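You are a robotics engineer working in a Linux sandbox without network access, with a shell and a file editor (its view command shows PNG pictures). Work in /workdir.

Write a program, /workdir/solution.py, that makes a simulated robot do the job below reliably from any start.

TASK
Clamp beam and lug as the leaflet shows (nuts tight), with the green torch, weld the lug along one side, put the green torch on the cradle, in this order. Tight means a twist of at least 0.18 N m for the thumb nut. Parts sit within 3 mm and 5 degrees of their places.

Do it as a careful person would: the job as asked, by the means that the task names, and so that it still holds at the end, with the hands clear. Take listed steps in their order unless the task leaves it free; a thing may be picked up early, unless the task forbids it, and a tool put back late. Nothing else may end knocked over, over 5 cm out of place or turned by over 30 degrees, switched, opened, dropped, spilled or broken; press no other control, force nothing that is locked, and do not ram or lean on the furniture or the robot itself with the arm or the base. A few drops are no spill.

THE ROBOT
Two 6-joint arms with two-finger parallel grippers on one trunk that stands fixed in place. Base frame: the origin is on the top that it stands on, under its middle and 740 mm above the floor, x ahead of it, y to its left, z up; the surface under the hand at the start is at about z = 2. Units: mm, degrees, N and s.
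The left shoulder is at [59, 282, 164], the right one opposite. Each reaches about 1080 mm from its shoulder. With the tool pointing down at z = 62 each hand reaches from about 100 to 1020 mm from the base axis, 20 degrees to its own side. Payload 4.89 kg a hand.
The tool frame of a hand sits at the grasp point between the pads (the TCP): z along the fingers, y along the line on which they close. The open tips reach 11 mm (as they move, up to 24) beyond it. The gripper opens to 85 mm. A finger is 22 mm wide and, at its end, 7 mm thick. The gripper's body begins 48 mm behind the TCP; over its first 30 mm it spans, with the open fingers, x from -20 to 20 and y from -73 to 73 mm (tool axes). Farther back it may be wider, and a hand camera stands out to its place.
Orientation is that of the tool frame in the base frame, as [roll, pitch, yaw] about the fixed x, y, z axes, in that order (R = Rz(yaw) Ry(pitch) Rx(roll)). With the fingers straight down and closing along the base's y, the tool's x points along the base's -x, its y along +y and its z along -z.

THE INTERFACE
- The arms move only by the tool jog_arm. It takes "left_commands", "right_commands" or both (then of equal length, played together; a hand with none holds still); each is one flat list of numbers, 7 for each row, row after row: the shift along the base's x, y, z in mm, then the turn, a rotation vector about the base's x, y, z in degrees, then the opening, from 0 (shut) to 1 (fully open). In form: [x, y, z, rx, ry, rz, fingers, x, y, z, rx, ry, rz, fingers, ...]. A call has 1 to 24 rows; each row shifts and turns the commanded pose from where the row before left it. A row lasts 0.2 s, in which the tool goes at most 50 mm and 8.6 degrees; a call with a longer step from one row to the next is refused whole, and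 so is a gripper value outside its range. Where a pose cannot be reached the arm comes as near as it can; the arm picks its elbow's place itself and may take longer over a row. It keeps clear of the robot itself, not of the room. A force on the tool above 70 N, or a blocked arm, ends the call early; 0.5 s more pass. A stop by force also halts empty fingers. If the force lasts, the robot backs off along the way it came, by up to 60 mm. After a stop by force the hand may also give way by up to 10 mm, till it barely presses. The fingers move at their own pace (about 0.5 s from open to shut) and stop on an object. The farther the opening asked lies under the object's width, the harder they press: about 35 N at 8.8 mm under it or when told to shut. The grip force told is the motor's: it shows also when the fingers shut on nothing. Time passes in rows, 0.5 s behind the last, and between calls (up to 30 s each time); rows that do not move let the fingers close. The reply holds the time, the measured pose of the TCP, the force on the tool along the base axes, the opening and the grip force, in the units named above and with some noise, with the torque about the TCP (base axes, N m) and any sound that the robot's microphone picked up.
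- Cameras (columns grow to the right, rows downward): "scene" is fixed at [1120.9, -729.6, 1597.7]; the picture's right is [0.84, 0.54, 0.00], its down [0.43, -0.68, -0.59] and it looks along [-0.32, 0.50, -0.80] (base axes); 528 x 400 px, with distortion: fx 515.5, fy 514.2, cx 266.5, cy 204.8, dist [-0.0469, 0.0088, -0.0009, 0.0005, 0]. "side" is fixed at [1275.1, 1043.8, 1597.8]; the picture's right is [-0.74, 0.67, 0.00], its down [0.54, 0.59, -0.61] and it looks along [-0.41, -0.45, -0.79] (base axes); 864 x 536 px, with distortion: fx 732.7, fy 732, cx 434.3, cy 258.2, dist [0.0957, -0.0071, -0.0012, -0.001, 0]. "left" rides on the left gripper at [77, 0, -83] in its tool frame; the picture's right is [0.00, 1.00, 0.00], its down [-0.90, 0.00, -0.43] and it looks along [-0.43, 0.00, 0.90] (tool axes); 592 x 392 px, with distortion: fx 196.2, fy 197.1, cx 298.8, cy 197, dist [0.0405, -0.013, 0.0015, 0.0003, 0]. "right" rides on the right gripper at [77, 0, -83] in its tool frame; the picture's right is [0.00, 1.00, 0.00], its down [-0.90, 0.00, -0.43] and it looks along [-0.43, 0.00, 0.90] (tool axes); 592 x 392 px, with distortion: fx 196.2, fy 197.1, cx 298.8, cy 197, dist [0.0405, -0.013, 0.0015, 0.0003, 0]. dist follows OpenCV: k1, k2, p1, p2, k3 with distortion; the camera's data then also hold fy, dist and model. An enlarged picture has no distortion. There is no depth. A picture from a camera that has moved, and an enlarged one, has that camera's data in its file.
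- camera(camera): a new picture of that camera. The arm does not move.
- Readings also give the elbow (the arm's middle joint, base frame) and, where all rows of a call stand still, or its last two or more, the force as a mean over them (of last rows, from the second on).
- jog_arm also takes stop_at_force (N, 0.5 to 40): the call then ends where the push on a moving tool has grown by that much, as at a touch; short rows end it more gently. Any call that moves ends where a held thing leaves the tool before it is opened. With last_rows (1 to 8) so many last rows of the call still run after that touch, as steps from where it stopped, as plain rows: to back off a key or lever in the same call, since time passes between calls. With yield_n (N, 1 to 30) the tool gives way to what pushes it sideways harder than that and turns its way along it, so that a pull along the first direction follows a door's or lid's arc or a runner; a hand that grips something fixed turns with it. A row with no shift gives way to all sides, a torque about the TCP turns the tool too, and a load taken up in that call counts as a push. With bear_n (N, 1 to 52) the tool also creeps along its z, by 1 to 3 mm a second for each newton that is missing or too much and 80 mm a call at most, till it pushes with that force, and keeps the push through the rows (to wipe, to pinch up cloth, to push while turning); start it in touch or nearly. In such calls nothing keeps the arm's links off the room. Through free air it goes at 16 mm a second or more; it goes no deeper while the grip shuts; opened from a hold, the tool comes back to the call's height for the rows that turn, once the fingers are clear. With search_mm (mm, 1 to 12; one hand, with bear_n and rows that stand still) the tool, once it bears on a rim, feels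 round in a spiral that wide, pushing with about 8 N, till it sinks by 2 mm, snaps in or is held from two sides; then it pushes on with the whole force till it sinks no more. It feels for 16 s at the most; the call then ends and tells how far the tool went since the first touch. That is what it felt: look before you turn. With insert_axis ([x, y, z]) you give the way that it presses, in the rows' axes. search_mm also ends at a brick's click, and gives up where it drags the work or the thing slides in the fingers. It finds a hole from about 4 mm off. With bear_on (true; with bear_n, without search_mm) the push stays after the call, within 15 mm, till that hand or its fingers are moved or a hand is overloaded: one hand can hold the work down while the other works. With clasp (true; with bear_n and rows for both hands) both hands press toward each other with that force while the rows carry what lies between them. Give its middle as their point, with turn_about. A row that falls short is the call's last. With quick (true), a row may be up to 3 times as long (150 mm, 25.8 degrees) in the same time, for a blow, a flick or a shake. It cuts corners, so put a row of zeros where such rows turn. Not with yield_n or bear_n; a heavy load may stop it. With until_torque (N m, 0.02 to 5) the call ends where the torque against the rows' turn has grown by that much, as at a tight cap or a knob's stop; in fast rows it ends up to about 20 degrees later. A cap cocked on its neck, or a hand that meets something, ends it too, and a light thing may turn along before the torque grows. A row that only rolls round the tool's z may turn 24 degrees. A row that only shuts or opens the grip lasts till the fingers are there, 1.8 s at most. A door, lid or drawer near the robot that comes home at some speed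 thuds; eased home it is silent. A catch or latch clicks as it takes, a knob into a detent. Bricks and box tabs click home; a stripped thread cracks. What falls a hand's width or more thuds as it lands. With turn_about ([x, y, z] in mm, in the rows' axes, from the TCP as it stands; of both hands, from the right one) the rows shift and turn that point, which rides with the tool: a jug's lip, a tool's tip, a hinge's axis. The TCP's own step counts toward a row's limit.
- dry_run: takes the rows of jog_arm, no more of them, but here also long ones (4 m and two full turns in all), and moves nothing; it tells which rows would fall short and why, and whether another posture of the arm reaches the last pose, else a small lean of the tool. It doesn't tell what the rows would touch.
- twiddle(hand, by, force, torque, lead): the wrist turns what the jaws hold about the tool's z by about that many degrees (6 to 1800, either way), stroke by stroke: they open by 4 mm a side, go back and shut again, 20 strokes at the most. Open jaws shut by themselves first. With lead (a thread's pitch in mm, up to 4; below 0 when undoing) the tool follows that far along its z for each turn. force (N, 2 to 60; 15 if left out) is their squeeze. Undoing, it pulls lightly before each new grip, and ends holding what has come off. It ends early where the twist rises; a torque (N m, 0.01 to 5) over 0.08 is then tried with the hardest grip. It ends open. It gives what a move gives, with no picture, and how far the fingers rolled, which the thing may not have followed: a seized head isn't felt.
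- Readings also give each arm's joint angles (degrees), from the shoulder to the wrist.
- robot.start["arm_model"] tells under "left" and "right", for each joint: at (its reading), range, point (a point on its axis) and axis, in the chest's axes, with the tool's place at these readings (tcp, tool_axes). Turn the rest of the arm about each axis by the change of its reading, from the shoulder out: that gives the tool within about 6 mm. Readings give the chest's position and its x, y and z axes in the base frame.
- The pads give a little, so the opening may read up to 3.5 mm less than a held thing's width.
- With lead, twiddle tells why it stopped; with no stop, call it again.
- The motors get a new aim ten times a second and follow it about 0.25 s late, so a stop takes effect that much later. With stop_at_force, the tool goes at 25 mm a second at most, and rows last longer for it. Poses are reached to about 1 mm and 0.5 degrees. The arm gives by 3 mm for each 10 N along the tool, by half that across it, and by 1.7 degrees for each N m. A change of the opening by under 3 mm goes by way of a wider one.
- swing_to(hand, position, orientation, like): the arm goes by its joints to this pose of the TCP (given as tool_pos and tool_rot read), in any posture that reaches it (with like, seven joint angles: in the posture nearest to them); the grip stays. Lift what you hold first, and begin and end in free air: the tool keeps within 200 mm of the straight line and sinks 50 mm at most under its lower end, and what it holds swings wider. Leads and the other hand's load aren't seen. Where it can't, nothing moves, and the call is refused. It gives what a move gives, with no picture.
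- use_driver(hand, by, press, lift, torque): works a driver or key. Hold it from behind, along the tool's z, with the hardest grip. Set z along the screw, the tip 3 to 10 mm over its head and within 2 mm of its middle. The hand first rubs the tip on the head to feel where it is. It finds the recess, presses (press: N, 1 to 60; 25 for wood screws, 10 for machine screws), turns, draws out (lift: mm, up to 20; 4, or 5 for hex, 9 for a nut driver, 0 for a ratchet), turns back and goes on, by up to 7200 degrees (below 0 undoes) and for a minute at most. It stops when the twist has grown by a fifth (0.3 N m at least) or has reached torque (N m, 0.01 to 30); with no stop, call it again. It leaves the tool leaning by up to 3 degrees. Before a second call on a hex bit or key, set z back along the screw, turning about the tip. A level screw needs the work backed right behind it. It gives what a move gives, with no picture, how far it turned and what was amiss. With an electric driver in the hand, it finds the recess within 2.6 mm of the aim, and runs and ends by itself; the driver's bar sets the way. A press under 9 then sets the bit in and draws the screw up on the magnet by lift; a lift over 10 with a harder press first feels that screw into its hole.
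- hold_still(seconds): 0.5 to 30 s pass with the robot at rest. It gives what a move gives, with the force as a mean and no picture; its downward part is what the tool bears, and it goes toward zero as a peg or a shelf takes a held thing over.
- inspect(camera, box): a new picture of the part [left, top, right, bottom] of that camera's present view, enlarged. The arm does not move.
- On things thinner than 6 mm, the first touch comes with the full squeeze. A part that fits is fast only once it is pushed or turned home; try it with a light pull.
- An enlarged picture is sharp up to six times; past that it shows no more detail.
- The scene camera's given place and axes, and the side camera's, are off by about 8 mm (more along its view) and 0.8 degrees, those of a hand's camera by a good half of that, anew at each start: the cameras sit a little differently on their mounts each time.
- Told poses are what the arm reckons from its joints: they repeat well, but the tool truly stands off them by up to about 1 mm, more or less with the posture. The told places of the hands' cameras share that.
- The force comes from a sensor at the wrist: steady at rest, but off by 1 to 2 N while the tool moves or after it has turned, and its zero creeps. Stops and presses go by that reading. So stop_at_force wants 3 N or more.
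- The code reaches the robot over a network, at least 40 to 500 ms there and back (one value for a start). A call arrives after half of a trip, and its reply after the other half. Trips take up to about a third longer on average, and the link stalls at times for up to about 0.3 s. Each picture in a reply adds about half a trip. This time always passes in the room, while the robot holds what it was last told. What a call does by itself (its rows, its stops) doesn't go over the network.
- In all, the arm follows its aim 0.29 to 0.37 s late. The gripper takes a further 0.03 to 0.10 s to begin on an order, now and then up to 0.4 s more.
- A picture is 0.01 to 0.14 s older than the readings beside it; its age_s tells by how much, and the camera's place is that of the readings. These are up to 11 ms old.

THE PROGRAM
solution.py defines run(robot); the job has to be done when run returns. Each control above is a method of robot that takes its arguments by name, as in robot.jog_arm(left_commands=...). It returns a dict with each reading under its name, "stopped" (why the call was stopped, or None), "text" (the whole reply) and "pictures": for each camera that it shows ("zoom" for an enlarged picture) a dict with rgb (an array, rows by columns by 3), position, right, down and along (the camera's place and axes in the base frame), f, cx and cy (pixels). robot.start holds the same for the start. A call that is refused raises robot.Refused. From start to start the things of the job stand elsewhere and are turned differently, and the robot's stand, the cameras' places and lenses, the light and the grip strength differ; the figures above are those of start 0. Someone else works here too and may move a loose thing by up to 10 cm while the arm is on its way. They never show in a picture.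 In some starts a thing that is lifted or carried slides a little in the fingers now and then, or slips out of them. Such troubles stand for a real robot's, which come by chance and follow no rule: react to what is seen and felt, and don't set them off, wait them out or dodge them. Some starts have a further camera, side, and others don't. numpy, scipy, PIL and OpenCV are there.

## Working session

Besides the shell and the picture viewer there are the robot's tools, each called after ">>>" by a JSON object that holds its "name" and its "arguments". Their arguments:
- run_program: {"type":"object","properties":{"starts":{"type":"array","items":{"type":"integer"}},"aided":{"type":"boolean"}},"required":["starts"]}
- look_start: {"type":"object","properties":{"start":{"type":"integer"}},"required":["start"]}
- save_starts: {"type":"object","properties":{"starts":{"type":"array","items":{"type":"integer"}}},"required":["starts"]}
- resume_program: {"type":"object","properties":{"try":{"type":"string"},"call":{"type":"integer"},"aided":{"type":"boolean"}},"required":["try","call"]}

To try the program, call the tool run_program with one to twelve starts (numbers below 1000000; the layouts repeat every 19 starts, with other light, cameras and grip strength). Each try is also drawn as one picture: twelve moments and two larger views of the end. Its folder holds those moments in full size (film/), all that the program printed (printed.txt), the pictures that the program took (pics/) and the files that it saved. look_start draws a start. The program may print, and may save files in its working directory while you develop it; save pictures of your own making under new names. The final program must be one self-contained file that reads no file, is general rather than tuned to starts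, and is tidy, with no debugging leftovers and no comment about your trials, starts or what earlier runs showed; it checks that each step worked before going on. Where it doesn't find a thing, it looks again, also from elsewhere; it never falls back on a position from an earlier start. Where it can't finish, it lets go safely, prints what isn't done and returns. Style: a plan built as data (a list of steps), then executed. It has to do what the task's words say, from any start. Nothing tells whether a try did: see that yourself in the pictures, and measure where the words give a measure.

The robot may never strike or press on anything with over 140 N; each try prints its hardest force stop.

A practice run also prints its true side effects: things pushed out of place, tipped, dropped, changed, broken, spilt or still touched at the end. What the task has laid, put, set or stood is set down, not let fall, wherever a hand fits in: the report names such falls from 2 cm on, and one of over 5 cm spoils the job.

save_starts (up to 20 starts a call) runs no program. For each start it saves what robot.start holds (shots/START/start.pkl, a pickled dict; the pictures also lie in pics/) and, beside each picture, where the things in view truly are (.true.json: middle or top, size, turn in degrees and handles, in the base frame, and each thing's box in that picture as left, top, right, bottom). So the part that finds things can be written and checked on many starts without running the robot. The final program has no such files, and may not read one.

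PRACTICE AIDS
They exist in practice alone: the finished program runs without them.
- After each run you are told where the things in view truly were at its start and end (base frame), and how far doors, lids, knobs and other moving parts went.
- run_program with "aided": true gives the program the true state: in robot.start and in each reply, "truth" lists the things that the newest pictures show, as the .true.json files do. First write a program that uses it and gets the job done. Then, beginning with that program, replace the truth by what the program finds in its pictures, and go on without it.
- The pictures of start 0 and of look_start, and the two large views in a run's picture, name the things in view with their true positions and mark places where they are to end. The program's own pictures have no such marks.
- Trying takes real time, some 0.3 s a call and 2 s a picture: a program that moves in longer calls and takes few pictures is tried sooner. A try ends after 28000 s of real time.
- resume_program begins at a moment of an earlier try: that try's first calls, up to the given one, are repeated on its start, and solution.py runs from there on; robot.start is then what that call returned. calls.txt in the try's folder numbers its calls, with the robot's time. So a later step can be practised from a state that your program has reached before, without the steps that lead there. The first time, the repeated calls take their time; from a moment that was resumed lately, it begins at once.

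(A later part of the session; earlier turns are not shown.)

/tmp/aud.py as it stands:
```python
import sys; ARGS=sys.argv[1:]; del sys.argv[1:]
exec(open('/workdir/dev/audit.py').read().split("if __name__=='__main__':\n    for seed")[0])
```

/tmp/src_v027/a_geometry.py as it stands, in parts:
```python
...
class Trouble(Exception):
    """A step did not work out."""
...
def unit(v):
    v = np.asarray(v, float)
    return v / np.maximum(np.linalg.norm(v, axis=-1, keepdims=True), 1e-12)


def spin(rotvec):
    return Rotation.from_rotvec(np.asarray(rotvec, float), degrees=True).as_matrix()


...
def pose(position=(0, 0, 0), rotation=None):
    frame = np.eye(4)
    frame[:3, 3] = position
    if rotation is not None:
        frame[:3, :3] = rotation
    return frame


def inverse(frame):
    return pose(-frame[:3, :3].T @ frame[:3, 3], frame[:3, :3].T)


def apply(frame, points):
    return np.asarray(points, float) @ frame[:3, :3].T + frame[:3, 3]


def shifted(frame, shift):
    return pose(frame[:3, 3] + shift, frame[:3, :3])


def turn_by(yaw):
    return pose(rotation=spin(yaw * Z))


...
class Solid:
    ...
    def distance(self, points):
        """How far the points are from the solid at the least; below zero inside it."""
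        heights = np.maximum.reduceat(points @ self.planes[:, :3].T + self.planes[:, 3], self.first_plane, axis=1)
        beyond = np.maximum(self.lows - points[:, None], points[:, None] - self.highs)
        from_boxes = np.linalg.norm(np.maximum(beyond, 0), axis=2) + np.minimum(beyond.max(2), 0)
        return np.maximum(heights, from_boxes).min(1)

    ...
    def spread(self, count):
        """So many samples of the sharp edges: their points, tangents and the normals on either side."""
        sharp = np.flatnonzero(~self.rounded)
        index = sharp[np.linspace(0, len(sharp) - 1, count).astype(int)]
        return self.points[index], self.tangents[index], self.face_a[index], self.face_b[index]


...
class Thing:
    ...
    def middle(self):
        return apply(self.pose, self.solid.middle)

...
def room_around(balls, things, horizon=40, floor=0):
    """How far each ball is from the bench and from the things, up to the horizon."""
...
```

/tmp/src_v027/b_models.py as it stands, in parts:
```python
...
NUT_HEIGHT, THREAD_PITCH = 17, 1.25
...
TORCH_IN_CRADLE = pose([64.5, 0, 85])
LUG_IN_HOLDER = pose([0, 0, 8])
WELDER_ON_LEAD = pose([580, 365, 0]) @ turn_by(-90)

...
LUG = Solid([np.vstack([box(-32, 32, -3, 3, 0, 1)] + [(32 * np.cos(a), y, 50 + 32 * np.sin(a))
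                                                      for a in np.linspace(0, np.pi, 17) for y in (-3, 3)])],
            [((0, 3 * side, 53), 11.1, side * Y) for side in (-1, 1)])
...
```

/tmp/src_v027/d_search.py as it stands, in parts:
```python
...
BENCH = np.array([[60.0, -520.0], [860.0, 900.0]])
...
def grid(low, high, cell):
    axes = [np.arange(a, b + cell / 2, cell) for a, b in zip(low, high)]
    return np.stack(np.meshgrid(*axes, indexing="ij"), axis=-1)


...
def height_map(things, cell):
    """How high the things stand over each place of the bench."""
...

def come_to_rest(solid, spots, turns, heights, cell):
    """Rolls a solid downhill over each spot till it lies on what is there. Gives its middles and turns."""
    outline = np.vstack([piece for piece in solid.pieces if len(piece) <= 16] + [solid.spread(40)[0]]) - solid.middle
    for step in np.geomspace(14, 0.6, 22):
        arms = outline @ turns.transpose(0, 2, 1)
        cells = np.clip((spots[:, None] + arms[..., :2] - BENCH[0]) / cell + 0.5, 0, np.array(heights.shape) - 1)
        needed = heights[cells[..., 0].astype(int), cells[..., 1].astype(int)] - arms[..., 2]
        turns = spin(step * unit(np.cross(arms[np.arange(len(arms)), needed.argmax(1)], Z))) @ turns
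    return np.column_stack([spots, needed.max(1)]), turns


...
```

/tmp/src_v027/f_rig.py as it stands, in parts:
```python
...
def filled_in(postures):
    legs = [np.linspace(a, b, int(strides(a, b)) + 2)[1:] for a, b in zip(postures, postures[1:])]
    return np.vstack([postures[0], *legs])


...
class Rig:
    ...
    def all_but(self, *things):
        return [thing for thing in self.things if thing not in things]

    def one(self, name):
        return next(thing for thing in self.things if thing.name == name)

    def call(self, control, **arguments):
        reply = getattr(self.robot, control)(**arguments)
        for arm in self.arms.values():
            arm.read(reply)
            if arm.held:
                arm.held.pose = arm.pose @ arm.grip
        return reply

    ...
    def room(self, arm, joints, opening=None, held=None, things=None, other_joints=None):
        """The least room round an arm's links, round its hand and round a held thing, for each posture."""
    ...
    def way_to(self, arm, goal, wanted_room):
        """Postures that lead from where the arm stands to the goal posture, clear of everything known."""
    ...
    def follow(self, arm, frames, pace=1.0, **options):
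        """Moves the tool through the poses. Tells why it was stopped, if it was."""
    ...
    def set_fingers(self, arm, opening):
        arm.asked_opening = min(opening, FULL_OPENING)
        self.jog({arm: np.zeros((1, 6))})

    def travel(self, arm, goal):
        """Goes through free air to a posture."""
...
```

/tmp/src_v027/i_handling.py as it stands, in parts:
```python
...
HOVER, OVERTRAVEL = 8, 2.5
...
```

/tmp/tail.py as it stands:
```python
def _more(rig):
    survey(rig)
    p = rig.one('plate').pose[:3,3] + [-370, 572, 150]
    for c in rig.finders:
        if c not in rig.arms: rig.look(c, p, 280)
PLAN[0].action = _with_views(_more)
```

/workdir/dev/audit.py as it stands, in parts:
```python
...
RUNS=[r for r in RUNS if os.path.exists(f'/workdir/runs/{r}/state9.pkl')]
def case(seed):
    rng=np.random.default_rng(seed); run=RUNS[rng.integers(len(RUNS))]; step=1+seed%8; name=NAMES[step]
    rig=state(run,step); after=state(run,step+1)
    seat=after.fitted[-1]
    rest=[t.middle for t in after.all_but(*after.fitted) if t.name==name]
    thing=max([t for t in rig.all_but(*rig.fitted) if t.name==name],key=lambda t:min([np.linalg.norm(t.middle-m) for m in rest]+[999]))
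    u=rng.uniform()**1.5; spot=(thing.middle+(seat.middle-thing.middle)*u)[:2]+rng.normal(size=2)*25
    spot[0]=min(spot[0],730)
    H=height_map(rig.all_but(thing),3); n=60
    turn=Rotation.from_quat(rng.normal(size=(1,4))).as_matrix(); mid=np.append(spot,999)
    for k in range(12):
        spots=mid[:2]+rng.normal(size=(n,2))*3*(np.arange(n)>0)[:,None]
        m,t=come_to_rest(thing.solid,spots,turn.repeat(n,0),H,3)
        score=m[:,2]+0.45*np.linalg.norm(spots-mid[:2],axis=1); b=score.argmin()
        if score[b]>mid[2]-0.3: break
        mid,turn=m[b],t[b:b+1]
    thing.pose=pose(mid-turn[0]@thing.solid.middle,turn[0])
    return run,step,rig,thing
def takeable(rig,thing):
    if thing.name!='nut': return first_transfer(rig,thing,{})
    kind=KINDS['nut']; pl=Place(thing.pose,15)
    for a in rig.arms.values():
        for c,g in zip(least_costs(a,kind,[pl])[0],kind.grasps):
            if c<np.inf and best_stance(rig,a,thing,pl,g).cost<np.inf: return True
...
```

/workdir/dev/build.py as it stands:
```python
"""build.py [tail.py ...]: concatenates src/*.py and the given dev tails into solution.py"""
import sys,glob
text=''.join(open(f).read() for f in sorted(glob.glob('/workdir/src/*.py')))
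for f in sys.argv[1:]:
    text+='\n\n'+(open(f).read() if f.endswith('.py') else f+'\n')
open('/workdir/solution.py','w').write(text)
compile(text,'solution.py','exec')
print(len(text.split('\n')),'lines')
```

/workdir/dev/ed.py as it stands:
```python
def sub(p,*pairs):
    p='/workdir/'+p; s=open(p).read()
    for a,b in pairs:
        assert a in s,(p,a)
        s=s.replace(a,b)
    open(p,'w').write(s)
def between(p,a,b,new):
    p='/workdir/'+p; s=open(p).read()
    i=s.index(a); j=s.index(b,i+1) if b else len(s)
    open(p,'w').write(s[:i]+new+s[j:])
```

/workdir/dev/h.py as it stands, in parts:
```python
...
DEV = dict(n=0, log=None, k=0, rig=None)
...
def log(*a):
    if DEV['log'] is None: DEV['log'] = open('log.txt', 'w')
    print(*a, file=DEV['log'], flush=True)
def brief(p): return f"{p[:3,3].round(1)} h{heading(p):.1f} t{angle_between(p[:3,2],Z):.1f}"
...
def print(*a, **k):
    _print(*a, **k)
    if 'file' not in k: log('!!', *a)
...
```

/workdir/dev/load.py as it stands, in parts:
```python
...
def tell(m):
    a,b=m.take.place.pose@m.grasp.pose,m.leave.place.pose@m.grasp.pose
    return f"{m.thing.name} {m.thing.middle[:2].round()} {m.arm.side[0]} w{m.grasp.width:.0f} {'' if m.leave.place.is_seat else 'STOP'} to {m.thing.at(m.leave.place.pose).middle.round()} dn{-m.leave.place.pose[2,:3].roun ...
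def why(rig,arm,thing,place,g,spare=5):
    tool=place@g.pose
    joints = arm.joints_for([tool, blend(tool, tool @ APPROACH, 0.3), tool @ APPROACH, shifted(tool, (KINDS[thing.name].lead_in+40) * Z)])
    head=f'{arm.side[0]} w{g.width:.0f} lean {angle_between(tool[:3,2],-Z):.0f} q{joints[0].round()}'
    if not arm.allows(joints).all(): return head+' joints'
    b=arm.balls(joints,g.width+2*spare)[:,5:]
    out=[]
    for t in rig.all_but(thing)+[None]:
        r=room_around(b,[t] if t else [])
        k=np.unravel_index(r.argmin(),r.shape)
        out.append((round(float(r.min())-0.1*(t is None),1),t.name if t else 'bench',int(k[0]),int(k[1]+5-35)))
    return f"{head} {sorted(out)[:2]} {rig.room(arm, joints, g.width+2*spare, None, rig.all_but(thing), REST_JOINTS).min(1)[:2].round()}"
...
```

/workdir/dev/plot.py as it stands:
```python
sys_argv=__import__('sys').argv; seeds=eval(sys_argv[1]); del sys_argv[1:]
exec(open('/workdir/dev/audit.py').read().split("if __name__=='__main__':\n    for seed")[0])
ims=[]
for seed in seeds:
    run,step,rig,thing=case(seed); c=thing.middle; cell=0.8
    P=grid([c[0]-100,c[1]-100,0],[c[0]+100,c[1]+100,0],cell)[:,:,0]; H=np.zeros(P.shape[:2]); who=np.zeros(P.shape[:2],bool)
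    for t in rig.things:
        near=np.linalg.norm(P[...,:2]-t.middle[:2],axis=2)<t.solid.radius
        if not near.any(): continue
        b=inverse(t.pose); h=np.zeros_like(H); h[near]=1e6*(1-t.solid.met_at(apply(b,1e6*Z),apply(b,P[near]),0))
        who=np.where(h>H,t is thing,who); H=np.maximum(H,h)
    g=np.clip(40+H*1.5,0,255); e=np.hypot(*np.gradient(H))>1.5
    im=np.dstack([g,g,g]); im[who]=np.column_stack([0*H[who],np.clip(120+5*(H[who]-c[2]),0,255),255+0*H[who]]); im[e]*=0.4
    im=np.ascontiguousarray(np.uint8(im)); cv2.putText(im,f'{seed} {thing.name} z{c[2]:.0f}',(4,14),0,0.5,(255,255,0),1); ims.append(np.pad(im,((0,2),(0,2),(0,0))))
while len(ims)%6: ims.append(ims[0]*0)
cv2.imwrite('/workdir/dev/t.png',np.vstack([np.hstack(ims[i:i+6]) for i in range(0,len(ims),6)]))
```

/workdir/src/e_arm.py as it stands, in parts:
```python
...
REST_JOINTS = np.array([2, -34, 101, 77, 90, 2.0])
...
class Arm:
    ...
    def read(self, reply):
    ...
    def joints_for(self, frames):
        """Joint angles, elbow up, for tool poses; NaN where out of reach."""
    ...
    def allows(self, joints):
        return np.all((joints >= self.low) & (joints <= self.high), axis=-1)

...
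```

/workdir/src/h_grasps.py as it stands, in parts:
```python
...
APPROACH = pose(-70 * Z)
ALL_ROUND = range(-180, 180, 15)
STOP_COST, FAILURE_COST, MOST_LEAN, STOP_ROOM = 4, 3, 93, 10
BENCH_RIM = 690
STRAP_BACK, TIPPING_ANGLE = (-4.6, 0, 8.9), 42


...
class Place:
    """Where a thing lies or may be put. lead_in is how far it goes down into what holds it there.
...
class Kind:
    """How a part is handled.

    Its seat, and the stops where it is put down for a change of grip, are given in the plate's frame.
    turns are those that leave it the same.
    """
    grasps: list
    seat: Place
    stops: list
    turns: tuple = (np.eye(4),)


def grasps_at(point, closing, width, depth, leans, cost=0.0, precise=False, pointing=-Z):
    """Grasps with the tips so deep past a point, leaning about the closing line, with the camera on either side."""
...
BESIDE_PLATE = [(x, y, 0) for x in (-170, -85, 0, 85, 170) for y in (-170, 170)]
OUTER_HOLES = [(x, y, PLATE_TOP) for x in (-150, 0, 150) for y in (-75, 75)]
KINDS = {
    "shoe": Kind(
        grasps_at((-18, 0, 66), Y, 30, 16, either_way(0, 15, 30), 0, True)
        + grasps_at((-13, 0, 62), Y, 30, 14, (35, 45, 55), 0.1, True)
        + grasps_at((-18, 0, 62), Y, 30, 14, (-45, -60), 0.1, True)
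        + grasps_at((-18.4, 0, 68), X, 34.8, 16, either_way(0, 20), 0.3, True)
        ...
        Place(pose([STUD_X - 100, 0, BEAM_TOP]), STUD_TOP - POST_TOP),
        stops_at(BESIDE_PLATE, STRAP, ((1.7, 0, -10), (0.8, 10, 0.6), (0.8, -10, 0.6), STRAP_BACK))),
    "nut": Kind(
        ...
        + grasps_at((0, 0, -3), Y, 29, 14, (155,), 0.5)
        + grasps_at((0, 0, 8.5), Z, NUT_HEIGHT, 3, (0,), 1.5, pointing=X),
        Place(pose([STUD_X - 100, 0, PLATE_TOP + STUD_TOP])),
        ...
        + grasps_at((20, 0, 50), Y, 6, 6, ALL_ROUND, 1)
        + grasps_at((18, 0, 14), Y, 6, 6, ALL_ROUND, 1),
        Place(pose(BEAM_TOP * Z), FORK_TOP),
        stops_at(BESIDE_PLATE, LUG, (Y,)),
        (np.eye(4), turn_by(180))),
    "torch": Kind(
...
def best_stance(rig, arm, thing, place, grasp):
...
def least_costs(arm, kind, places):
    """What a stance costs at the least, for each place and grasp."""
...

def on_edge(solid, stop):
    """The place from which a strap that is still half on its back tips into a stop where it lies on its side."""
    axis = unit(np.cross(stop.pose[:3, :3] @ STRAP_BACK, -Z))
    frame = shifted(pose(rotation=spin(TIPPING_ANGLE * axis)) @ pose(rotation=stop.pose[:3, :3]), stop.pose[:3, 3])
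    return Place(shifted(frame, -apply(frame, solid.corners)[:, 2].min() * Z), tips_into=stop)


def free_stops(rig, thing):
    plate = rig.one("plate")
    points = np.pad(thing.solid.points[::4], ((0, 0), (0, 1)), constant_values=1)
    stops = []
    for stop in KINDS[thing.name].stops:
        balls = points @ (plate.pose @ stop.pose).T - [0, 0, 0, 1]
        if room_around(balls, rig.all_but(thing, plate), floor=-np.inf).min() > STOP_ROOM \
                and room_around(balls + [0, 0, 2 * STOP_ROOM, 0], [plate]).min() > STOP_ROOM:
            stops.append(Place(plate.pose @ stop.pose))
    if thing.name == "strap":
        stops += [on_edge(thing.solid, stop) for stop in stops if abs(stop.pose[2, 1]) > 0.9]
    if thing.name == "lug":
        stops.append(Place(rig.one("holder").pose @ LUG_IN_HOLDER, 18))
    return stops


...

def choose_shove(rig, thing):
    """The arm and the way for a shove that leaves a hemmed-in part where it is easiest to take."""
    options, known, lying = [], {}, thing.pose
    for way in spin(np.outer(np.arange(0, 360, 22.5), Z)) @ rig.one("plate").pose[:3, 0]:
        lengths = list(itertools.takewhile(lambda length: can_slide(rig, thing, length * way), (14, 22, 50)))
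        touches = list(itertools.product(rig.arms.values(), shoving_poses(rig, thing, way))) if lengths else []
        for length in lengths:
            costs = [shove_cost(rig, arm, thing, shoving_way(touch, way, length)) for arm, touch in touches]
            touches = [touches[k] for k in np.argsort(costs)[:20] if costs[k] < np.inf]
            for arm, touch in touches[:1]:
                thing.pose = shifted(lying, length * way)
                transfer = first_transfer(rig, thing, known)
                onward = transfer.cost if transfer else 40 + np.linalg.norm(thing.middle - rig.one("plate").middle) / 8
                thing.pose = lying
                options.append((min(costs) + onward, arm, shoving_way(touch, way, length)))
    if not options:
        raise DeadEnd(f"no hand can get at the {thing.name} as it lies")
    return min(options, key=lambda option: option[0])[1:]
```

```bash
cd /workdir; python - <<'E'
import sys; sys.path.insert(0,'dev')
from ed import *
sub('src/d_search.py',('''    outline = np.vstack([piece for piece in solid.pieces if len(piece) <= 16] + [solid.spread(40)[0]]) - solid.middle
''','''    inner = solid.middle + grid([-3] * 3, [3] * 3, 1).reshape(-1, 3) * max(solid.radius / 4, 12)
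    outline = np.vstack([piece for piece in solid.pieces if len(piece) <= 16]
                        + [solid.spread(40)[0], inner[solid.distance(inner) < 0]]) - solid.middle
'''))
sub('src/h_grasps.py',("Z, NUT_HEIGHT, 3, (0,)","Z, NUT_HEIGHT, 2, (0,)"))
sub('dev/audit.py',('''def case(seed):''','''def come_to_rest(solid, spots, turns, heights, cell):
    inner = solid.middle + grid([-8] * 3, [8] * 3, 1).reshape(-1, 3) * solid.radius / 8
    outline = np.vstack([solid.corners, solid.spread(80)[0], inner[solid.distance(inner) < 0][::1 if solid is LUG else 4]]) - solid.middle
    for step in np.geomspace(14, 0.3, 26):
        arms = outline @ turns.transpose(0, 2, 1)
        cells = np.clip((spots[:, None] + arms[..., :2] - BENCH[0]) / cell + 0.5, 0, np.array(heights.shape) - 1)
        needed = heights[cells[..., 0].astype(int), cells[..., 1].astype(int)] - arms[..., 2]
        turns = spin(step * unit(np.cross(arms[np.arange(len(arms)), needed.argmax(1)], Z))) @ turns
    return np.column_stack([spots, needed.max(1)]), turns
def case(seed):'''),("n=60","n=30"),("    H=height_map(rig.all_but(thing),3)","    H=height_map([t for t in rig.all_but(thing) if np.linalg.norm(t.middle[:2]-spot)<t.solid.radius+160],3)"))
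E
export OMP_NUM_THREADS=1 OPENBLAS_NUM_THREADS=1
(timeout 1700 python dev/audit.py "[k for k in range(0,400) if k%8>2]" > /tmp/a0.txt 2>&1 &) ; timeout 1700 python dev/audit.py "[k for k in range(400,800) if k%8>2]" > /tmp/a1.txt 2>&1
```

```text
Still running in the background as job /tmp/bash_jobs.1000/c132ccfee810 (pid 11340).
```

```bash
cd /workdir; cat > /tmp/sum.sh <<'E'
cat "$@" | awk '{print $5,$1,($0~/ n0 /?"direct":"shove")}' | sort | uniq -c | tr '\n' ';' | sed 's/  */ /g'; echo
grep -h ^FAIL "$@" | sort -k5,5 | sed 's/SHOVE //g; s/ 0\.\]/]/g; s/0[0-9]*_start[0-9]* //; s/  */ /g; s/no hand can.*/X/; s/ lean [0-9]*//g; s/left/l/g; s/right/r/g; s/\. / /g' | cut -c6-150
E
bash /tmp/sum.sh /tmp/a0.txt /tmp/a1.txt; python dev/plot.py "[$(grep -h ^FAIL /tmp/a[01].txt | sort -k5,5 | awk '{print $2}' | head -24 | tr '\n' ',')]"
```

```text
 16 lug FAIL shove; 31 lug OK direct; 21 lug OK shove; 6 nut FAIL shove; 129 nut OK direct; 4 nut OK shove; 1 strap FAIL shove; 132 strap OK direct; 7 strap OK shove;
151 s8 lug [-107 235 27.] dn[ 0.6 -0.8 0.2] 122s n4 | l [13 -5 -0.] || l [-13 -5 -0.] || l [13 5 -0.] || l [-14 -0 -0.]
183 s8 lug [35 74 74.] dn[ 1 -0.2 -0 ] 66s n4 | l [ -0 -50 ] || l [ -8 -20 ] || l [ 0 14 ] || l [ 0 14 ]
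231 s8 lug [-33 59 75.] dn[-1 -0.2 0.2] 25s n4 | r [ 0 14 -0.] || r [ -0 -14 -0.] || r [ 0 14 -0.] || r [ -0 -14 -0.]
239 s8 lug [-32 237 7.] dn[-0.1 -1 0 ] 4s n1 | X
31 s8 lug [-84 229 21.] dn[-0.5 -0.9 0.2] 31s n4 | r [13 5 -0.] || l [-13 -5 -0.] || r [10 10 -0.] || l [-10 -10 -0.]
431 s8 lug [-27 34 74.] dn[-1 0 -0.] 35s n4 | r [ -0 -22 ] || r [ -0 -14 ] || r [ -0 -14 ] || r [ -0 -14 ]
455 s8 lug [-33 -25 74.] dn[ 1 0.1 -0 ] 39s n4 | r [ -5 -13 -0.] || l [ 8 20 -0.] || r [ 0 -14 -0.] || l [-0 14 -0.]
463 s8 lug [-97 183 27.] dn[-0.8 -0.6 0.1] 32s n4 | r [13 5 -0.] || r [14 0 -0.] || l [-14 -0 -0.] || l [-13 -5 -0.]
503 s8 lug [-113 221 19.] dn[0.5 0.9 0.1] 0s n1 | X
511 s8 lug [-65 185 33.] dn[ 0.6 0.7 -0.3] 43s n4 | r [14 -0 ] || l [-14 0 ] || r [14 -0 ] || l [-14 0 ]
527 s8 lug [-34 186 28.] dn[ 0.8 -0.6 0.1] 30s n4 | l [-14 0 -0.] || l [-14 0 -0.] || l [-14 0 -0.] || r [14 -0 -0.]
55 s8 lug [-37 83 74.] dn[-1 -0.3 0 ] 48s n4 | r [ -0 -22 ] || l [ 0 14 ] || l [ -0 -14 ] || r [ 0 14 ]
575 s8 lug [-93 189 27.] dn[-0.8 0.6 0 ] 47s n4 | l [13 -5 ] || r [14 -0 ] || l [-14 0 ] || r [13 5 ]
631 s8 lug [-65 244 18.] dn[ 0 -0.9 0.4] 65s n4 | l [13 5 ] || l [-20 -8 ] || l [14 -0 ] || l [-13 5 ]
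7 s8 lug [-31 12 74.] dn[ 1 -0 ] 15s n2 | r [ 0 14 ] || X
95 s8 lug [40 36 73.] dn[-0.9 -0.4 -0 ] 94s n4 | l [ -8 -20 ] || l [ -8 -20 ] || l [-0 14 ] || l [ 0 -14 ]
253 s6 nut [113 71 14.] dn[-0.9 0.5 0 ] 84s n4 | l [ 0 -50 -0.] || l [ 0 -22 -0.] || l [-0 14 -0.] || l [-0 14 -0.]
30 s7 nut [115 66 14.] dn[0.7 0.7 0 ] 92s n4 | l [ -0 -50 -0.] || l [ -0 -14 -0.] || l [ 0 14 -0.] || l [ 0 14 -0.]
446 s7 nut [109 74 14.] dn[-0.7 0.7 -0 ] 79s n4 | l [ -0 -50 -0.] || l [ -0 -22 -0.] || l [ -0 -14 -0.] || l [ 0 14 -0.]
45 s6 nut [ 111 -115 14.] dn[-0 -1 ] 87s n4 | l [ 0 50 -0.] || l [ 0 50 -0.] || l [ 0 14 -0.] || l [ -0 -14 -0.]
510 s7 nut [ 22 188 9.] dn[-0 -0 -1.] 183s n4 | l [-14 0 -0.] || l [-14 0 -0.] || l [14 -0 -0.] || l [14 -0 -0.]
534 s7 nut [ 51 184 14.] dn[ 0.3 1 -0 ] 71s n4 | l [-50 -0 -0.] || l [-14 -0 -0.] || l [14 0 -0.] || l [-14 -0 -0.]
84 s5 strap [-39 -87 60.] dn[-0.4 -0.1 0.9] 4s n1 | X
```

View /workdir/dev/t.png

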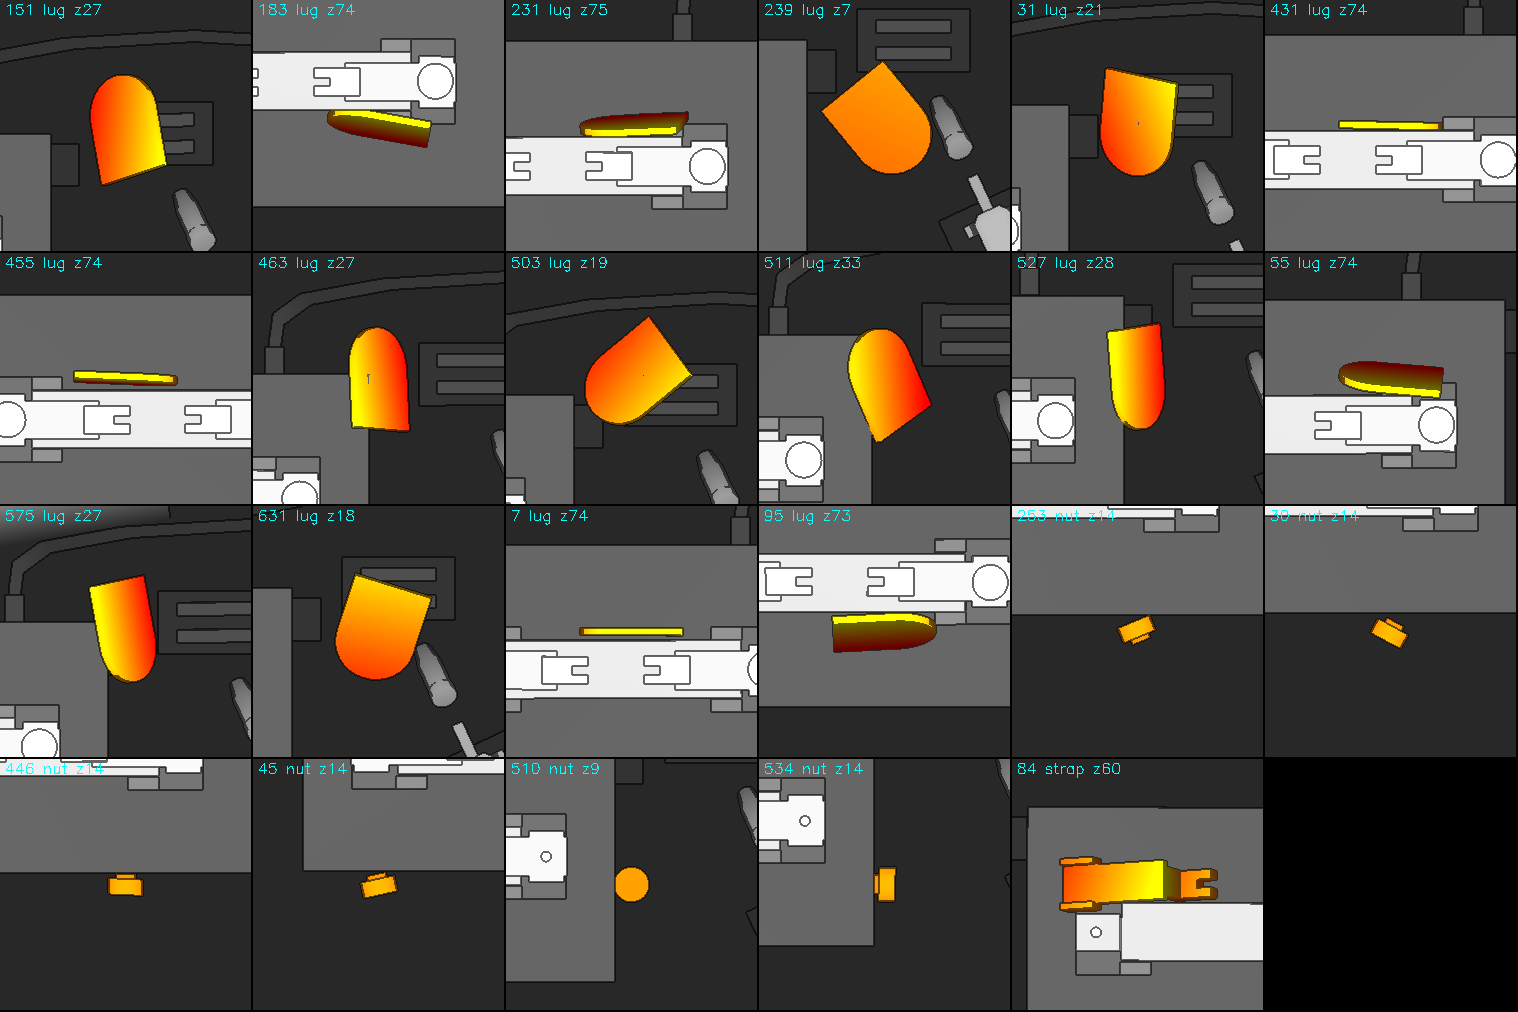

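```bash
cd /workdir; python - <<'E'
import sys; sys.path.insert(0,'dev')
from ed import *
sub('src/h_grasps.py',('''        + grasps_at((0, 0, 8.5), Z, NUT_HEIGHT, 2, (0,), 1.5, pointing=X),''',
'''        + grasps_at((0, 0, 17), Y, 29, 5, (65, 85), 2)
        + grasps_at((0, 0, 4), Y, 29, 5, (95, 115), 2)
        + [grasp for y in (0, -8, 8) for grasp in grasps_at((0, y, 8.5), Z, NUT_HEIGHT, 2, (0,), 2, pointing=X)],'''),
('''        + grasps_at((18, 0, 14), Y, 6, 6, ALL_ROUND, 1),''','''        + grasps_at((18, 0, 14), Y, 6, 6, ALL_ROUND, 1)
        + [grasp for x, z, lean in ((0, 74, 0), (17, 67, 45), (24, 50, 90), (24, 30, 90), (23, 9, 135), (0, 8, 180))
           for grasp in grasps_at((x, 0, z), Y, 6, 1, lean + np.array([-40, -20, 0, 20, 40]), 4)],'''),
('''        stops.append(Place(rig.one("holder").pose @ LUG_IN_HOLDER, 18))''',
'''        stops += [Place(rig.one("holder").pose @ frame, 18)
                  for frame in (LUG_IN_HOLDER, LUG_SIDEWAYS_IN_HOLDER, turn_by(180) @ LUG_SIDEWAYS_IN_HOLDER)]'''))
sub('src/b_models.py',('''LUG_IN_HOLDER = pose([0, 0, 8])
''','''LUG_IN_HOLDER, LUG_SIDEWAYS_IN_HOLDER = pose([0, 0, 8]), pose([-33, 0, 40], spin(90 * Y))
'''))
E
cat > /tmp/f6.py <<'E'
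exec(open('/tmp/aud.py').read())
for seed in eval(ARGS[0]):
    run,step,rig,thing=case(seed); t=time.time(); m=takeable(rig,thing)
    if m: print(seed,'OK',tell(m) if m is not True else '',f'{time.time()-t:.0f}s'); continue
    kind=KINDS[thing.name]; pl=Place(thing.pose,15); n=0; near=[]
    for a in rig.arms.values():
        for c,g in zip(least_costs(a,kind,[pl])[0],kind.grasps):
            if c==np.inf: continue
            n+=best_stance(rig,a,thing,pl,g).cost<np.inf
            for turn in kind.turns:
                tool=thing.pose@turn@g.pose; j=a.joints_for([tool,tool@APPROACH])
                if a.allows(j).all():
                    r=rig.room(a,j,g.width+10,None,rig.all_but(thing),REST_JOINTS).min(1); near.append((min(r[:2]),a,g,turn))
    b=max(near,key=lambda x:x[0],default=None)
    print(seed,'stances',n,'stops',len(free_stops(rig,thing)),b and why(rig,b[1],thing,thing.pose@b[3],b[2]))
E
python /tmp/f6.py "[151,239,31,463,503,511,527,575,631,55,95,253,30,446,45,510,534,84]"
```

```text
151 OK lug [383. 485.] l w6 STOP to [390. 518.  40.] dn[-1.  0. -0.] cost 27.3 (4.1 0.9) lean 54 40 1sTraceback (most recent call last):
  File "/tmp/f6.py", line 15, in <module>
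    print(seed,'stances',n,'stops',len(free_stops(rig,thing)),b and why(rig,b[1],thing,thing.pose@b[3],b[2]))
                                                                    ~~~^^^^^^^^^^^^^^^^^^^^^^^^^^^^^^^^^^^^^
  File "<string>", line 35, in why
AttributeError: 'Kind' object has no attribute 'lead_in'
```

```bash
cd /workdir; sed -i 's/KINDS\[thing.name\].lead_in+40/55/' dev/load.py; python /tmp/f6.py "[239,31,463,503,511,527,575,631,55,95,253,30,446,45,510,534,84]"
```

```text
239 stances 0 stops 49 l w64 lean 6 q[ -19.    9.  134.  138.   94. -160.] [(-1.6, 'torch', 0, 64), (3.6, 'plate', 0, 23)] [40. -2.]
31 stances 0 stops 47 l w6 lean 70 q[-45.  35. 103.  69.  79. -61.] [(-4.1, 'holder', 0, 1), (-1.8, 'cradle', 1, 71)] [34. -4.]
463 stances 2 stops 48 r w6 lean 42 q[  57.   52.   79.  172.   77. -121.] [(7.2, 'beam', 0, 82), (11.0, 'plate', 0, 19)] [13.  7.]
503 stances 0 stops 64 l w6 lean 62 q[-51.  26. 113.  78.  78. -90.] [(-4.9, 'holder', 0, 6), (1.4, 'welder', 0, -7)] [ 1. -5.]
511 stances 0 stops 51 r w6 lean 48 q[ 44.  44.  95. 175.  56.  51.] [(-3.8, 'beam', 1, 73), (-2.3, 'plate', 0, 54)] [10. -4.]
527 stances 0 stops 48 r w6 lean 41 q[ 58.  53.  73. 167.  88.  64.] [(-5.1, 'plate', 0, 54), (8.5, 'nut', 0, -7)] [ 9. -5.]
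575 OK lug [398. 389.] l w6 STOP to [390. 452.  40.] dn[-1. -0.  0.] cost 19.6 (3.7 0.2) lean 40 5 1s
631 stances 0 stops 51 l w64 lean 8 q[-23.  -4. 147. 148.  83. 140.] [(-9.8, 'torch', 0, 47), (17.9, 'holder', 0, 16)] [ 40. -10.]
55 stances 0 stops 49 l w6 lean 71 q[-34.  22. 120.  78.  49.  36.] [(-7.7, 'strap', 3, 64), (-7.0, 'shoe', 0, 64)] [12. -8.]
95 stances 0 stops 46 l w6 lean 32 q[ -21.   -2.  141.  151.   60. -109.] [(-13.0, 'beam', 1, 65), (-11.6, 'strap', 1, 57)] [ 40. -13.]
253 stances 0 stops 62 l w29 lean 45 q[-9. 44. 77. 77. 80. 10.] [(-1.5, 'plate', 0, 19), (2.4, 'bench', 0, 52)] [22. -1.]
30 stances 0 stops 64 l w29 lean 16 q[ -7.  27. 103. 117.  81. 143.] [(0.2, 'plate', 0, 17), (2.6, 'bench', 0, 54)] [40.  0.]
446 OK  0s
45 OK  1s
510 stances 0 stops 64 l w29 lean 25 q[-32.  15. 125. 124.  70.  51.] [(0.2, 'plate', 0, 54), (1.2, 'strap', 0, 82)] [40.  0.]
534 OK  1s
84 stances 0 stops 235 l w41 lean 72 q[ 44.  45.  83.  63. 136. -11.] [(-8.3, 'shoe', 3, 11), (2.1, 'plate', 0, 52)] [23. -8.]
```

```bash
cd /workdir; python - <<'E'
import sys; sys.path.insert(0,'dev')
from ed import *
between('src/h_grasps.py','def on_edge','def free_stops','''def on_edge(solid, stop, down):
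    """The place, half way from having this side down, from which a solid tips over into a stop."""
    turn = stop.pose[:3, :3]
    frame = pose(stop.pose[:3, 3], spin(TIPPING_ANGLE * unit(np.cross(turn @ down, -Z))) @ turn)
    return Place(shifted(frame, -apply(frame, solid.corners)[:, 2].min() * Z), tips_into=stop)


''')
sub('src/h_grasps.py',('''    if thing.name == "strap":
        stops += [on_edge(thing.solid, stop) for stop in stops if abs(stop.pose[2, 1]) > 0.9]
''','''    on_its_side = [stop for stop in stops if abs(stop.pose[2, 1]) > 0.9]
    stops += [on_edge(thing.solid, stop, down) for stop in on_its_side for down in KINDS[thing.name].tips_from]
'''),
('''    turns are those that leave it the same.
''','''    turns are those that leave it the same. From having one of tips_from down, it may be tipped onto its side.
'''),
('''    turns: tuple = (np.eye(4),)
''','''    turns: tuple = (np.eye(4),)
    tips_from: tuple = ()
'''),
("(0.8, -10, 0.6), STRAP_BACK))),","(0.8, -10, 0.6), STRAP_BACK)),\n        tips_from=(STRAP_BACK,)),"),
("        (np.eye(4), turn_by(180))),","        (np.eye(4), turn_by(180)), (X, -X)),"),
("BENCH_RIM = 690\nSTRAP_BACK, TIPPING_ANGLE = (-4.6, 0, 8.9), 42\n","BENCH_RIM, TIPPING_ANGLE = 690, 42\n"),
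("OUTER_HOLES = [","STRAP_BACK = (-4.6, 0, 8.9)\nOUTER_HOLES = ["),
('''onward = transfer.cost if transfer else 40 + np.linalg.norm(thing.middle - rig.one("plate").middle) / 8''',
 '''onward = transfer.cost if transfer else awkwardness(rig, thing)'''),
("(14, 22, 50)))","(14, 24, 50, 90)))"),
('''def choose_shove(''','''def awkwardness(rig, thing):
    """A cost for a part that cannot be taken yet: the higher, the more it is hemmed in and the farther off it lies."""
    above = np.append(thing.middle, 0) + np.outer((20, 70), np.append(Z, 0))
    distance = np.linalg.norm(thing.middle - rig.one("plate").middle)
    return 80 - room_around(above, rig.all_but(thing), 80, -np.inf).mean() / 2 + max(distance - 230, 0) / 8


def choose_shove('''))
E
sed -n '/^def choose_shove/,$p' src/h_grasps.py; python /tmp/f6.py "[463,151,575]"; python dev/build.py dev/h.py "LAST=6"
```

```text
def choose_shove(rig, thing):
    """The arm and the way for a shove that leaves a hemmed-in part where it is easiest to take."""
    options, known, lying = [], {}, thing.pose
    for way in spin(np.outer(np.arange(0, 360, 22.5), Z)) @ rig.one("plate").pose[:3, 0]:
        lengths = list(itertools.takewhile(lambda length: can_slide(rig, thing, length * way), (14, 24, 50, 90)))
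        touches = list(itertools.product(rig.arms.values(), shoving_poses(rig, thing, way))) if lengths else []
        for length in lengths:
            costs = [shove_cost(rig, arm, thing, shoving_way(touch, way, length)) for arm, touch in touches]
            touches = [touches[k] for k in np.argsort(costs)[:20] if costs[k] < np.inf]
            for arm, touch in touches[:1]:
                thing.pose = shifted(lying, length * way)
                transfer = first_transfer(rig, thing, known)
                onward = transfer.cost if transfer else awkwardness(rig, thing)
                thing.pose = lying
                options.append((min(costs) + onward, arm, shoving_way(touch, way, length)))
    if not options:
        raise DeadEnd(f"no hand can get at the {thing.name} as it lies")
    return min(options, key=lambda option: option[0])[1:]
463 OK lug [393. 433.] r w6 STOP to [320.  80.  24.] dn[-0.7 -0.7 -0. ] cost 34.0 (3.1 1.9) lean 42 48 8s
151 OK lug [383. 485.] l w6 STOP to [660. 250.  24.] dn[-0.7  0.7 -0. ] cost 24.6 (4.1 1.9) lean 54 59 4s
575 OK lug [398. 389.] l w6 STOP to [390. 452.  40.] dn[-1. -0.  0.] cost 19.6 (3.7 0.2) lean 40 5 2s
2234 lines
```

>>> {"name": "run_program", "arguments": {"starts": [127]}}

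```text
start 127: the program ran to its end; ended at 734 s after 431 calls; force stops 0; side effects: none; picture: runs/028_start127/film.png
truly, at the start (base frame, mm): beam shoe middle [731.0, -278.0, 30.0], turned 146.0 degrees; forked strap middle [686.0, -132.0, 24.0], turned -88.0 degrees; beam shoe middle [703.0, 12.0, 30.0], turned 118.0 degrees; forked strap middle [404.0, -115.0, 24.0], turned 122.0 degrees; narrow beam middle [679.0, 244.0, 40.0], turned -77.0 degrees; lifting lug middle [390.0, 460.0, 49.0], turned 90.0 degrees; thumb nut middle [627.0, 399.0, 9.0], turned -77.0 degrees; thumb nut middle [381.0, 581.0, 9.0], turned -38.0 degrees; green torch middle [553.0, 532.0, 63.0], turned 115.0 degrees; cradle top [553.0, 532.0, 69.0], turned 115.0 degrees; weld card middle [191.0, 280.0, 84.0], turned 90.0 degrees; leaflet middle [210.0, -99.0, 133.0], turned 82.0 degrees; green torch trigger middle [551.0, 552.0, 85.0], slid to -0.0 (shut 0.0, open 5.0)
truly, at the end (base frame, mm): beam shoe middle [490.0, 94.0, 89.0], turned -90.0 degrees; forked strap middle [490.0, 121.0, 151.0], turned -90.0 degrees; beam shoe middle [490.0, 306.0, 89.0], turned 90.0 degrees; forked strap middle [490.0, 279.0, 151.0], turned 90.0 degrees; narrow beam middle [490.0, 200.0, 92.0], turned -90.0 degrees; lifting lug middle [390.0, 460.0, 49.0], turned 90.0 degrees; thumb nut middle [627.0, 399.0, 9.0], turned -77.0 degrees; thumb nut middle [381.0, 581.0, 9.0], turned -38.0 degrees; green torch middle [553.0, 532.0, 63.0], turned 115.0 degrees; cradle top [553.0, 532.0, 69.0], turned 115.0 degrees; leaflet middle [210.0, -99.0, 133.0], turned 82.0 degrees; weld card middle [215.0, 286.0, 84.0], turned 86.0 degrees
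truly, parts that move: green torch trigger slides from 0 (shut) to 5 (open) mm: -0 at the start, -0 to -0 on the way, -0 at the end; bench welder switch turns from 0 (shut) to 90 (open) degrees: 90 at the start, 90 to 90 on the way, 90 at the end
stand the first shoe in its ringed holes: the shoe is not where it was
put the first strap on its stud: the strap slipped out of the fingers
put the first strap on its stud: the strap slipped out of the fingers
```

```bash
cd /workdir; cat dev/lg.sh; grep -E "PLAN|!!|find|STEP" runs/028_start127/log.txt | tail -22 | cut -c1-170; python - <<'E'
exec(open('/workdir/dev/load.py').read())
import os,shutil
s=pickle.load(open('runs/028_start127/state6.pkl','rb'))
k=[k for k,(n,p) in enumerate(s['things']) if n=='strap' and p[1,3]<200][0]
s['fitted'].remove(k); s['things'][k]=('strap',shifted(s['things'][k][1],[110,20,30])); s['unsettled']={k:np.array([[610,110,150.]])}
os.makedirs('dev/st127',exist_ok=True); pickle.dump(s,open('dev/st127/state5.pkl','wb')); shutil.copy('runs/028_start127/first.pkl','dev/st127/')
E
python dev/build.py dev/h.py "RESUME=('../dev/st127',5); LAST=6"
```

```text
# lg.sh run from to
sed -E 's/(left|right) joints allow[^]]*\]//g' /workdir/runs/$1/log.txt | sed -n "/$2/,/$3/p" | cut -c1-${4:-190}
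!! stand the first shoe in its ringed holes: the shoe is not where it was
 find shoe True 10 views [642.7 121.3  35.9] h-160.4 t90.0 0.73/3379 3s
 PLAN shoe [663.  79.  30.] left w30  to [489.7 299.4  42. ] h-89.9 t0.0 cost 2.6 (0.8 1.7) lean 35 55 2s
STEP 2 stand the second shoe in its ringed holes (call 99, 196s)
 PLAN shoe [ 732. -278.   30.] left w30 STOP to [523.2 132.7  77.8] h103.5 t90.0 cost 9.1 (0.8 0.9) lean 35 35 1s
 find shoe True 10 views [523.2 132.6  77.8] h19.7 t89.7 0.73/3775 0s
 PLAN shoe [490.  99.  72.] left w30  to [490.   99.4  42. ] h90.1 t0.0 cost 2.4 (1.2 1.1) lean 45 45 1s
STEP 3 lay the beam into the shoes (call 191, 364s)
 PLAN beam [679. 244.  40.] left w46  to [489.8 199.4  52. ] h-89.9 t0.0 cost 0.2 (0.1 0.2) lean 0 0 0s
STEP 4 put the first strap on its stud (call 239, 444s)
 PLAN strap [ 405. -116.   24.] left w41  to [489.7 319.4 132. ] h-89.9 t0.0 cost 0.4 (0.0 0.3) lean 1 10 1s
!! put the first strap on its stud: the strap slipped out of the fingers
 find strap True 10 views [357.4 -79.2  12.4] h-65.2 t9.8 0.76/3185 3s
 PLAN strap [ 376. -119.   24.] left w41  to [489.7 319.4 132. ] h-89.9 t0.0 cost 0.4 (0.0 0.3) lean 0 10 1s
!! put the first strap on its stud: the strap slipped out of the fingers
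 find strap True 10 views [355.5 -74.1  12.4] h-70.9 t9.8 0.75/3227 4s
 PLAN strap [ 370. -115.   24.] left w41  to [489.7 319.4 132. ] h-89.9 t0.0 cost 0.4 (0.0 0.3) lean 0 10 2s
STEP 5 put the second strap on its stud (call 341, 618s)
 find card True 6 views [212.  285.5   0. ] h-4.1 t0.0 0.83/732 1s
 PLAN strap [ 686. -133.   24.] left w22 STOP to [660.   73.2  12.2] h-89.9 t9.6 cost 5.3 (0.2 0.1) lean 10 10 1s
 find strap True 10 views [660.3  72.6  12.3] h-90.2 t9.7 0.71/3421 0s
 PLAN strap [660.  29.  24.] left w41  to [490.   79.4 132. ] h90.1 t0.0 cost 0.5 (0.1 0.4) lean 0 10 1s
2234 lines
```

>>> {"name": "resume_program", "arguments": {"try": "027_start127", "call": 381}}

```text
start 127: the program ran to its end; ended at 926 s after 179 calls; force stops 0; side effects: none; picture: runs/029_start127/film.png
truly, at the start (base frame, mm): beam shoe middle [731.0, -278.0, 30.0], turned 146.0 degrees; forked strap middle [686.0, -132.0, 24.0], turned -88.0 degrees; beam shoe middle [703.0, 12.0, 30.0], turned 118.0 degrees; forked strap middle [404.0, -115.0, 24.0], turned 122.0 degrees; narrow beam middle [679.0, 244.0, 40.0], turned -77.0 degrees; lifting lug middle [390.0, 460.0, 49.0], turned 90.0 degrees; thumb nut middle [627.0, 399.0, 9.0], turned -77.0 degrees; thumb nut middle [381.0, 581.0, 9.0], turned -38.0 degrees; green torch middle [553.0, 532.0, 63.0], turned 115.0 degrees; cradle top [553.0, 532.0, 69.0], turned 115.0 degrees; weld card middle [191.0, 280.0, 84.0], turned 90.0 degrees; leaflet middle [210.0, -99.0, 133.0], turned 82.0 degrees; green torch trigger middle [551.0, 552.0, 85.0], slid to -0.0 (shut 0.0, open 5.0)
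truly, at the end (base frame, mm): beam shoe middle [490.0, 94.0, 89.0], turned -90.0 degrees; forked strap middle [490.0, 121.0, 151.0], turned -90.0 degrees; beam shoe middle [490.0, 306.0, 89.0], turned 90.0 degrees; forked strap middle [490.0, 279.0, 151.0], turned 90.0 degrees; narrow beam middle [490.0, 200.0, 92.0], turned -90.0 degrees; lifting lug middle [390.0, 460.0, 49.0], turned 90.0 degrees; thumb nut middle [627.0, 399.0, 9.0], turned -77.0 degrees; thumb nut middle [381.0, 581.0, 9.0], turned -38.0 degrees; green torch middle [553.0, 532.0, 63.0], turned 115.0 degrees; cradle top [553.0, 532.0, 69.0], turned 115.0 degrees; leaflet middle [210.0, -99.0, 133.0], turned 82.0 degrees; weld card middle [224.0, 287.0, 84.0], turned 87.0 degrees
truly, parts that move: green torch trigger slides from 0 (shut) to 5 (open) mm: -0 at the start, -0 to -0 on the way, -0 at the end; bench welder switch turns from 0 (shut) to 90 (open) degrees: 90 at the start, 90 to 90 on the way, 90 at the end
```

```bash
cd /workdir; grep -E "PLAN|!!|find|STEP|thud|sound" runs/029_start127/log.txt | cut -c1-170
```

```text
STEP 5 put the second strap on its stud (call 432, 1s)
 find card True 6 views [204.5 283.3   0. ] h-3.5 t0.0 0.84/712 0s
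 find strap True 10 views [618.5 116.1  17.8] h137.9 t123.1 0.75/2985 4s
 PLAN strap [590. 142.  42.] left w22 STOP to [659.9 159.7  14.5] h-89.9 t152.5 cost 20.1 (0.3 0.4) lean 12 18 3s
 find strap True 10 views [660.4 159.4  14.5] h-89.9 t152.3 0.76/3469 0s
 PLAN strap [660. 114.  17.] left w31 STOP to [617.5 214.8  23.7] h2.0 t129.6 cost 14.4 (0.1 1.5) lean 2 48 2s
 find card True 6 views [220.9 285.9   0. ] h-3.4 t0.0 0.81/825 1s
 find strap True 10 views [626.1 234.6  22.7] h3.1 t93.9 0.75/2868 3s
 PLAN strap [668. 218.  18.] left w37 STOP to [616.5  29.6  12.2] h0.1 t9.6 cost 8.1 (1.5 1.1) lean 49 46 1s
 find strap True 10 views [615.5  29.8  12.3] h-0.1 t9.7 0.76/3127 0s
 PLAN strap [659.  30.  24.] left w41  to [490.   79.4 132. ] h90.1 t0.0 cost 0.5 (0.0 0.4) lean 0 10 0s
```

```bash
cd /workdir; sed -n '/def travel/,/def park/p' src/f_rig.py; sed -n '/def check_hold/,/def /p' src/f_rig.py; cat >> dev/h.py <<'E'
CARRY_DROPS = {}
_lower = lower
def lower(rig, arm, place):
    thing = arm.held
    rng = DEV.setdefault('rng', np.random.default_rng(int(abs(rig.finders['scene'].told[:3, 3]).sum() * 10)))
    if place.is_seat and rng.uniform() < CARRY_DROPS.get(thing.name, 0):
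        del CARRY_DROPS[thing.name]
        way = filled_in(rig.way_to(arm, arm.joints_for(shifted(place.pose, (place.lead_in + HOVER + 25) * Z) @ inverse(arm.grip))[0], 8))
        rig.travel(arm, way[int(rng.uniform(0.1, 0.9) * len(way))])
        log(f' DROP {thing.name} from {brief(thing.pose)}')
        rig.unsettled[thing] = thing.middle[None]; arm.held = None
        rig.set_fingers(arm, arm.opening + 6); rig.call('hold_still', seconds=1); rig.follow(arm, [shifted(arm.pose, 25 * Z)], 0.2); rig.set_fingers(arm, 0)
        raise Trouble(f'TEST DROP {thing.name}')
    return _lower(rig, arm, place)
E
python dev/build.py dev/h.py "CARRY_DROPS=dict(strap=0.5,nut=0.6,lug=1); LAST=9"
```

```text
    def travel(self, arm, goal):
        """Goes through free air to a posture."""
        if not arm.allows(goal):
            raise Trouble(f"a place is out of the {arm.side} arm's reach")
        for wanted_room, pace in ((22, 0.7 if arm.held else 1), (8, 0.3)):
            way = self.way_to(arm, goal, wanted_room)
            if way:
                break
        else:
            raise Trouble(f"no clear way for the {arm.side} arm")
        frames = arm.posture(filled_in(way))[0]
        stopped = self.follow(arm, frames[1:], pace)
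        if stopped or gap(arm.pose, frames[-1])[0] > 8:
            raise Trouble(f"the {arm.side} arm did not arrive ({stopped})")

    def park(self, arm):
    def check_hold(self, arm):
        thing = arm.held
        if not thing or (arm.opening > arm.held_width - 3 and arm.squeeze > 3):
            return
        self.set_fingers(arm, 0)
        arm.held_width = arm.opening
        if arm.opening > EMPTY_OPENING:
            raise Trouble(f"the {thing.name} is no longer held as it was taken")
        trail, arm.held = self.unsettled[thing], None
        self.unsettled[thing] = trail[:np.linalg.norm(trail - thing.middle, axis=1).argmin() + 1]
        self.set_fingers(arm, SHOVING_OPENING)
        raise Trouble(f"the {thing.name} slipped out of the fingers")

    def move(self, arm, goal, pace=0.5):
2248 lines
```

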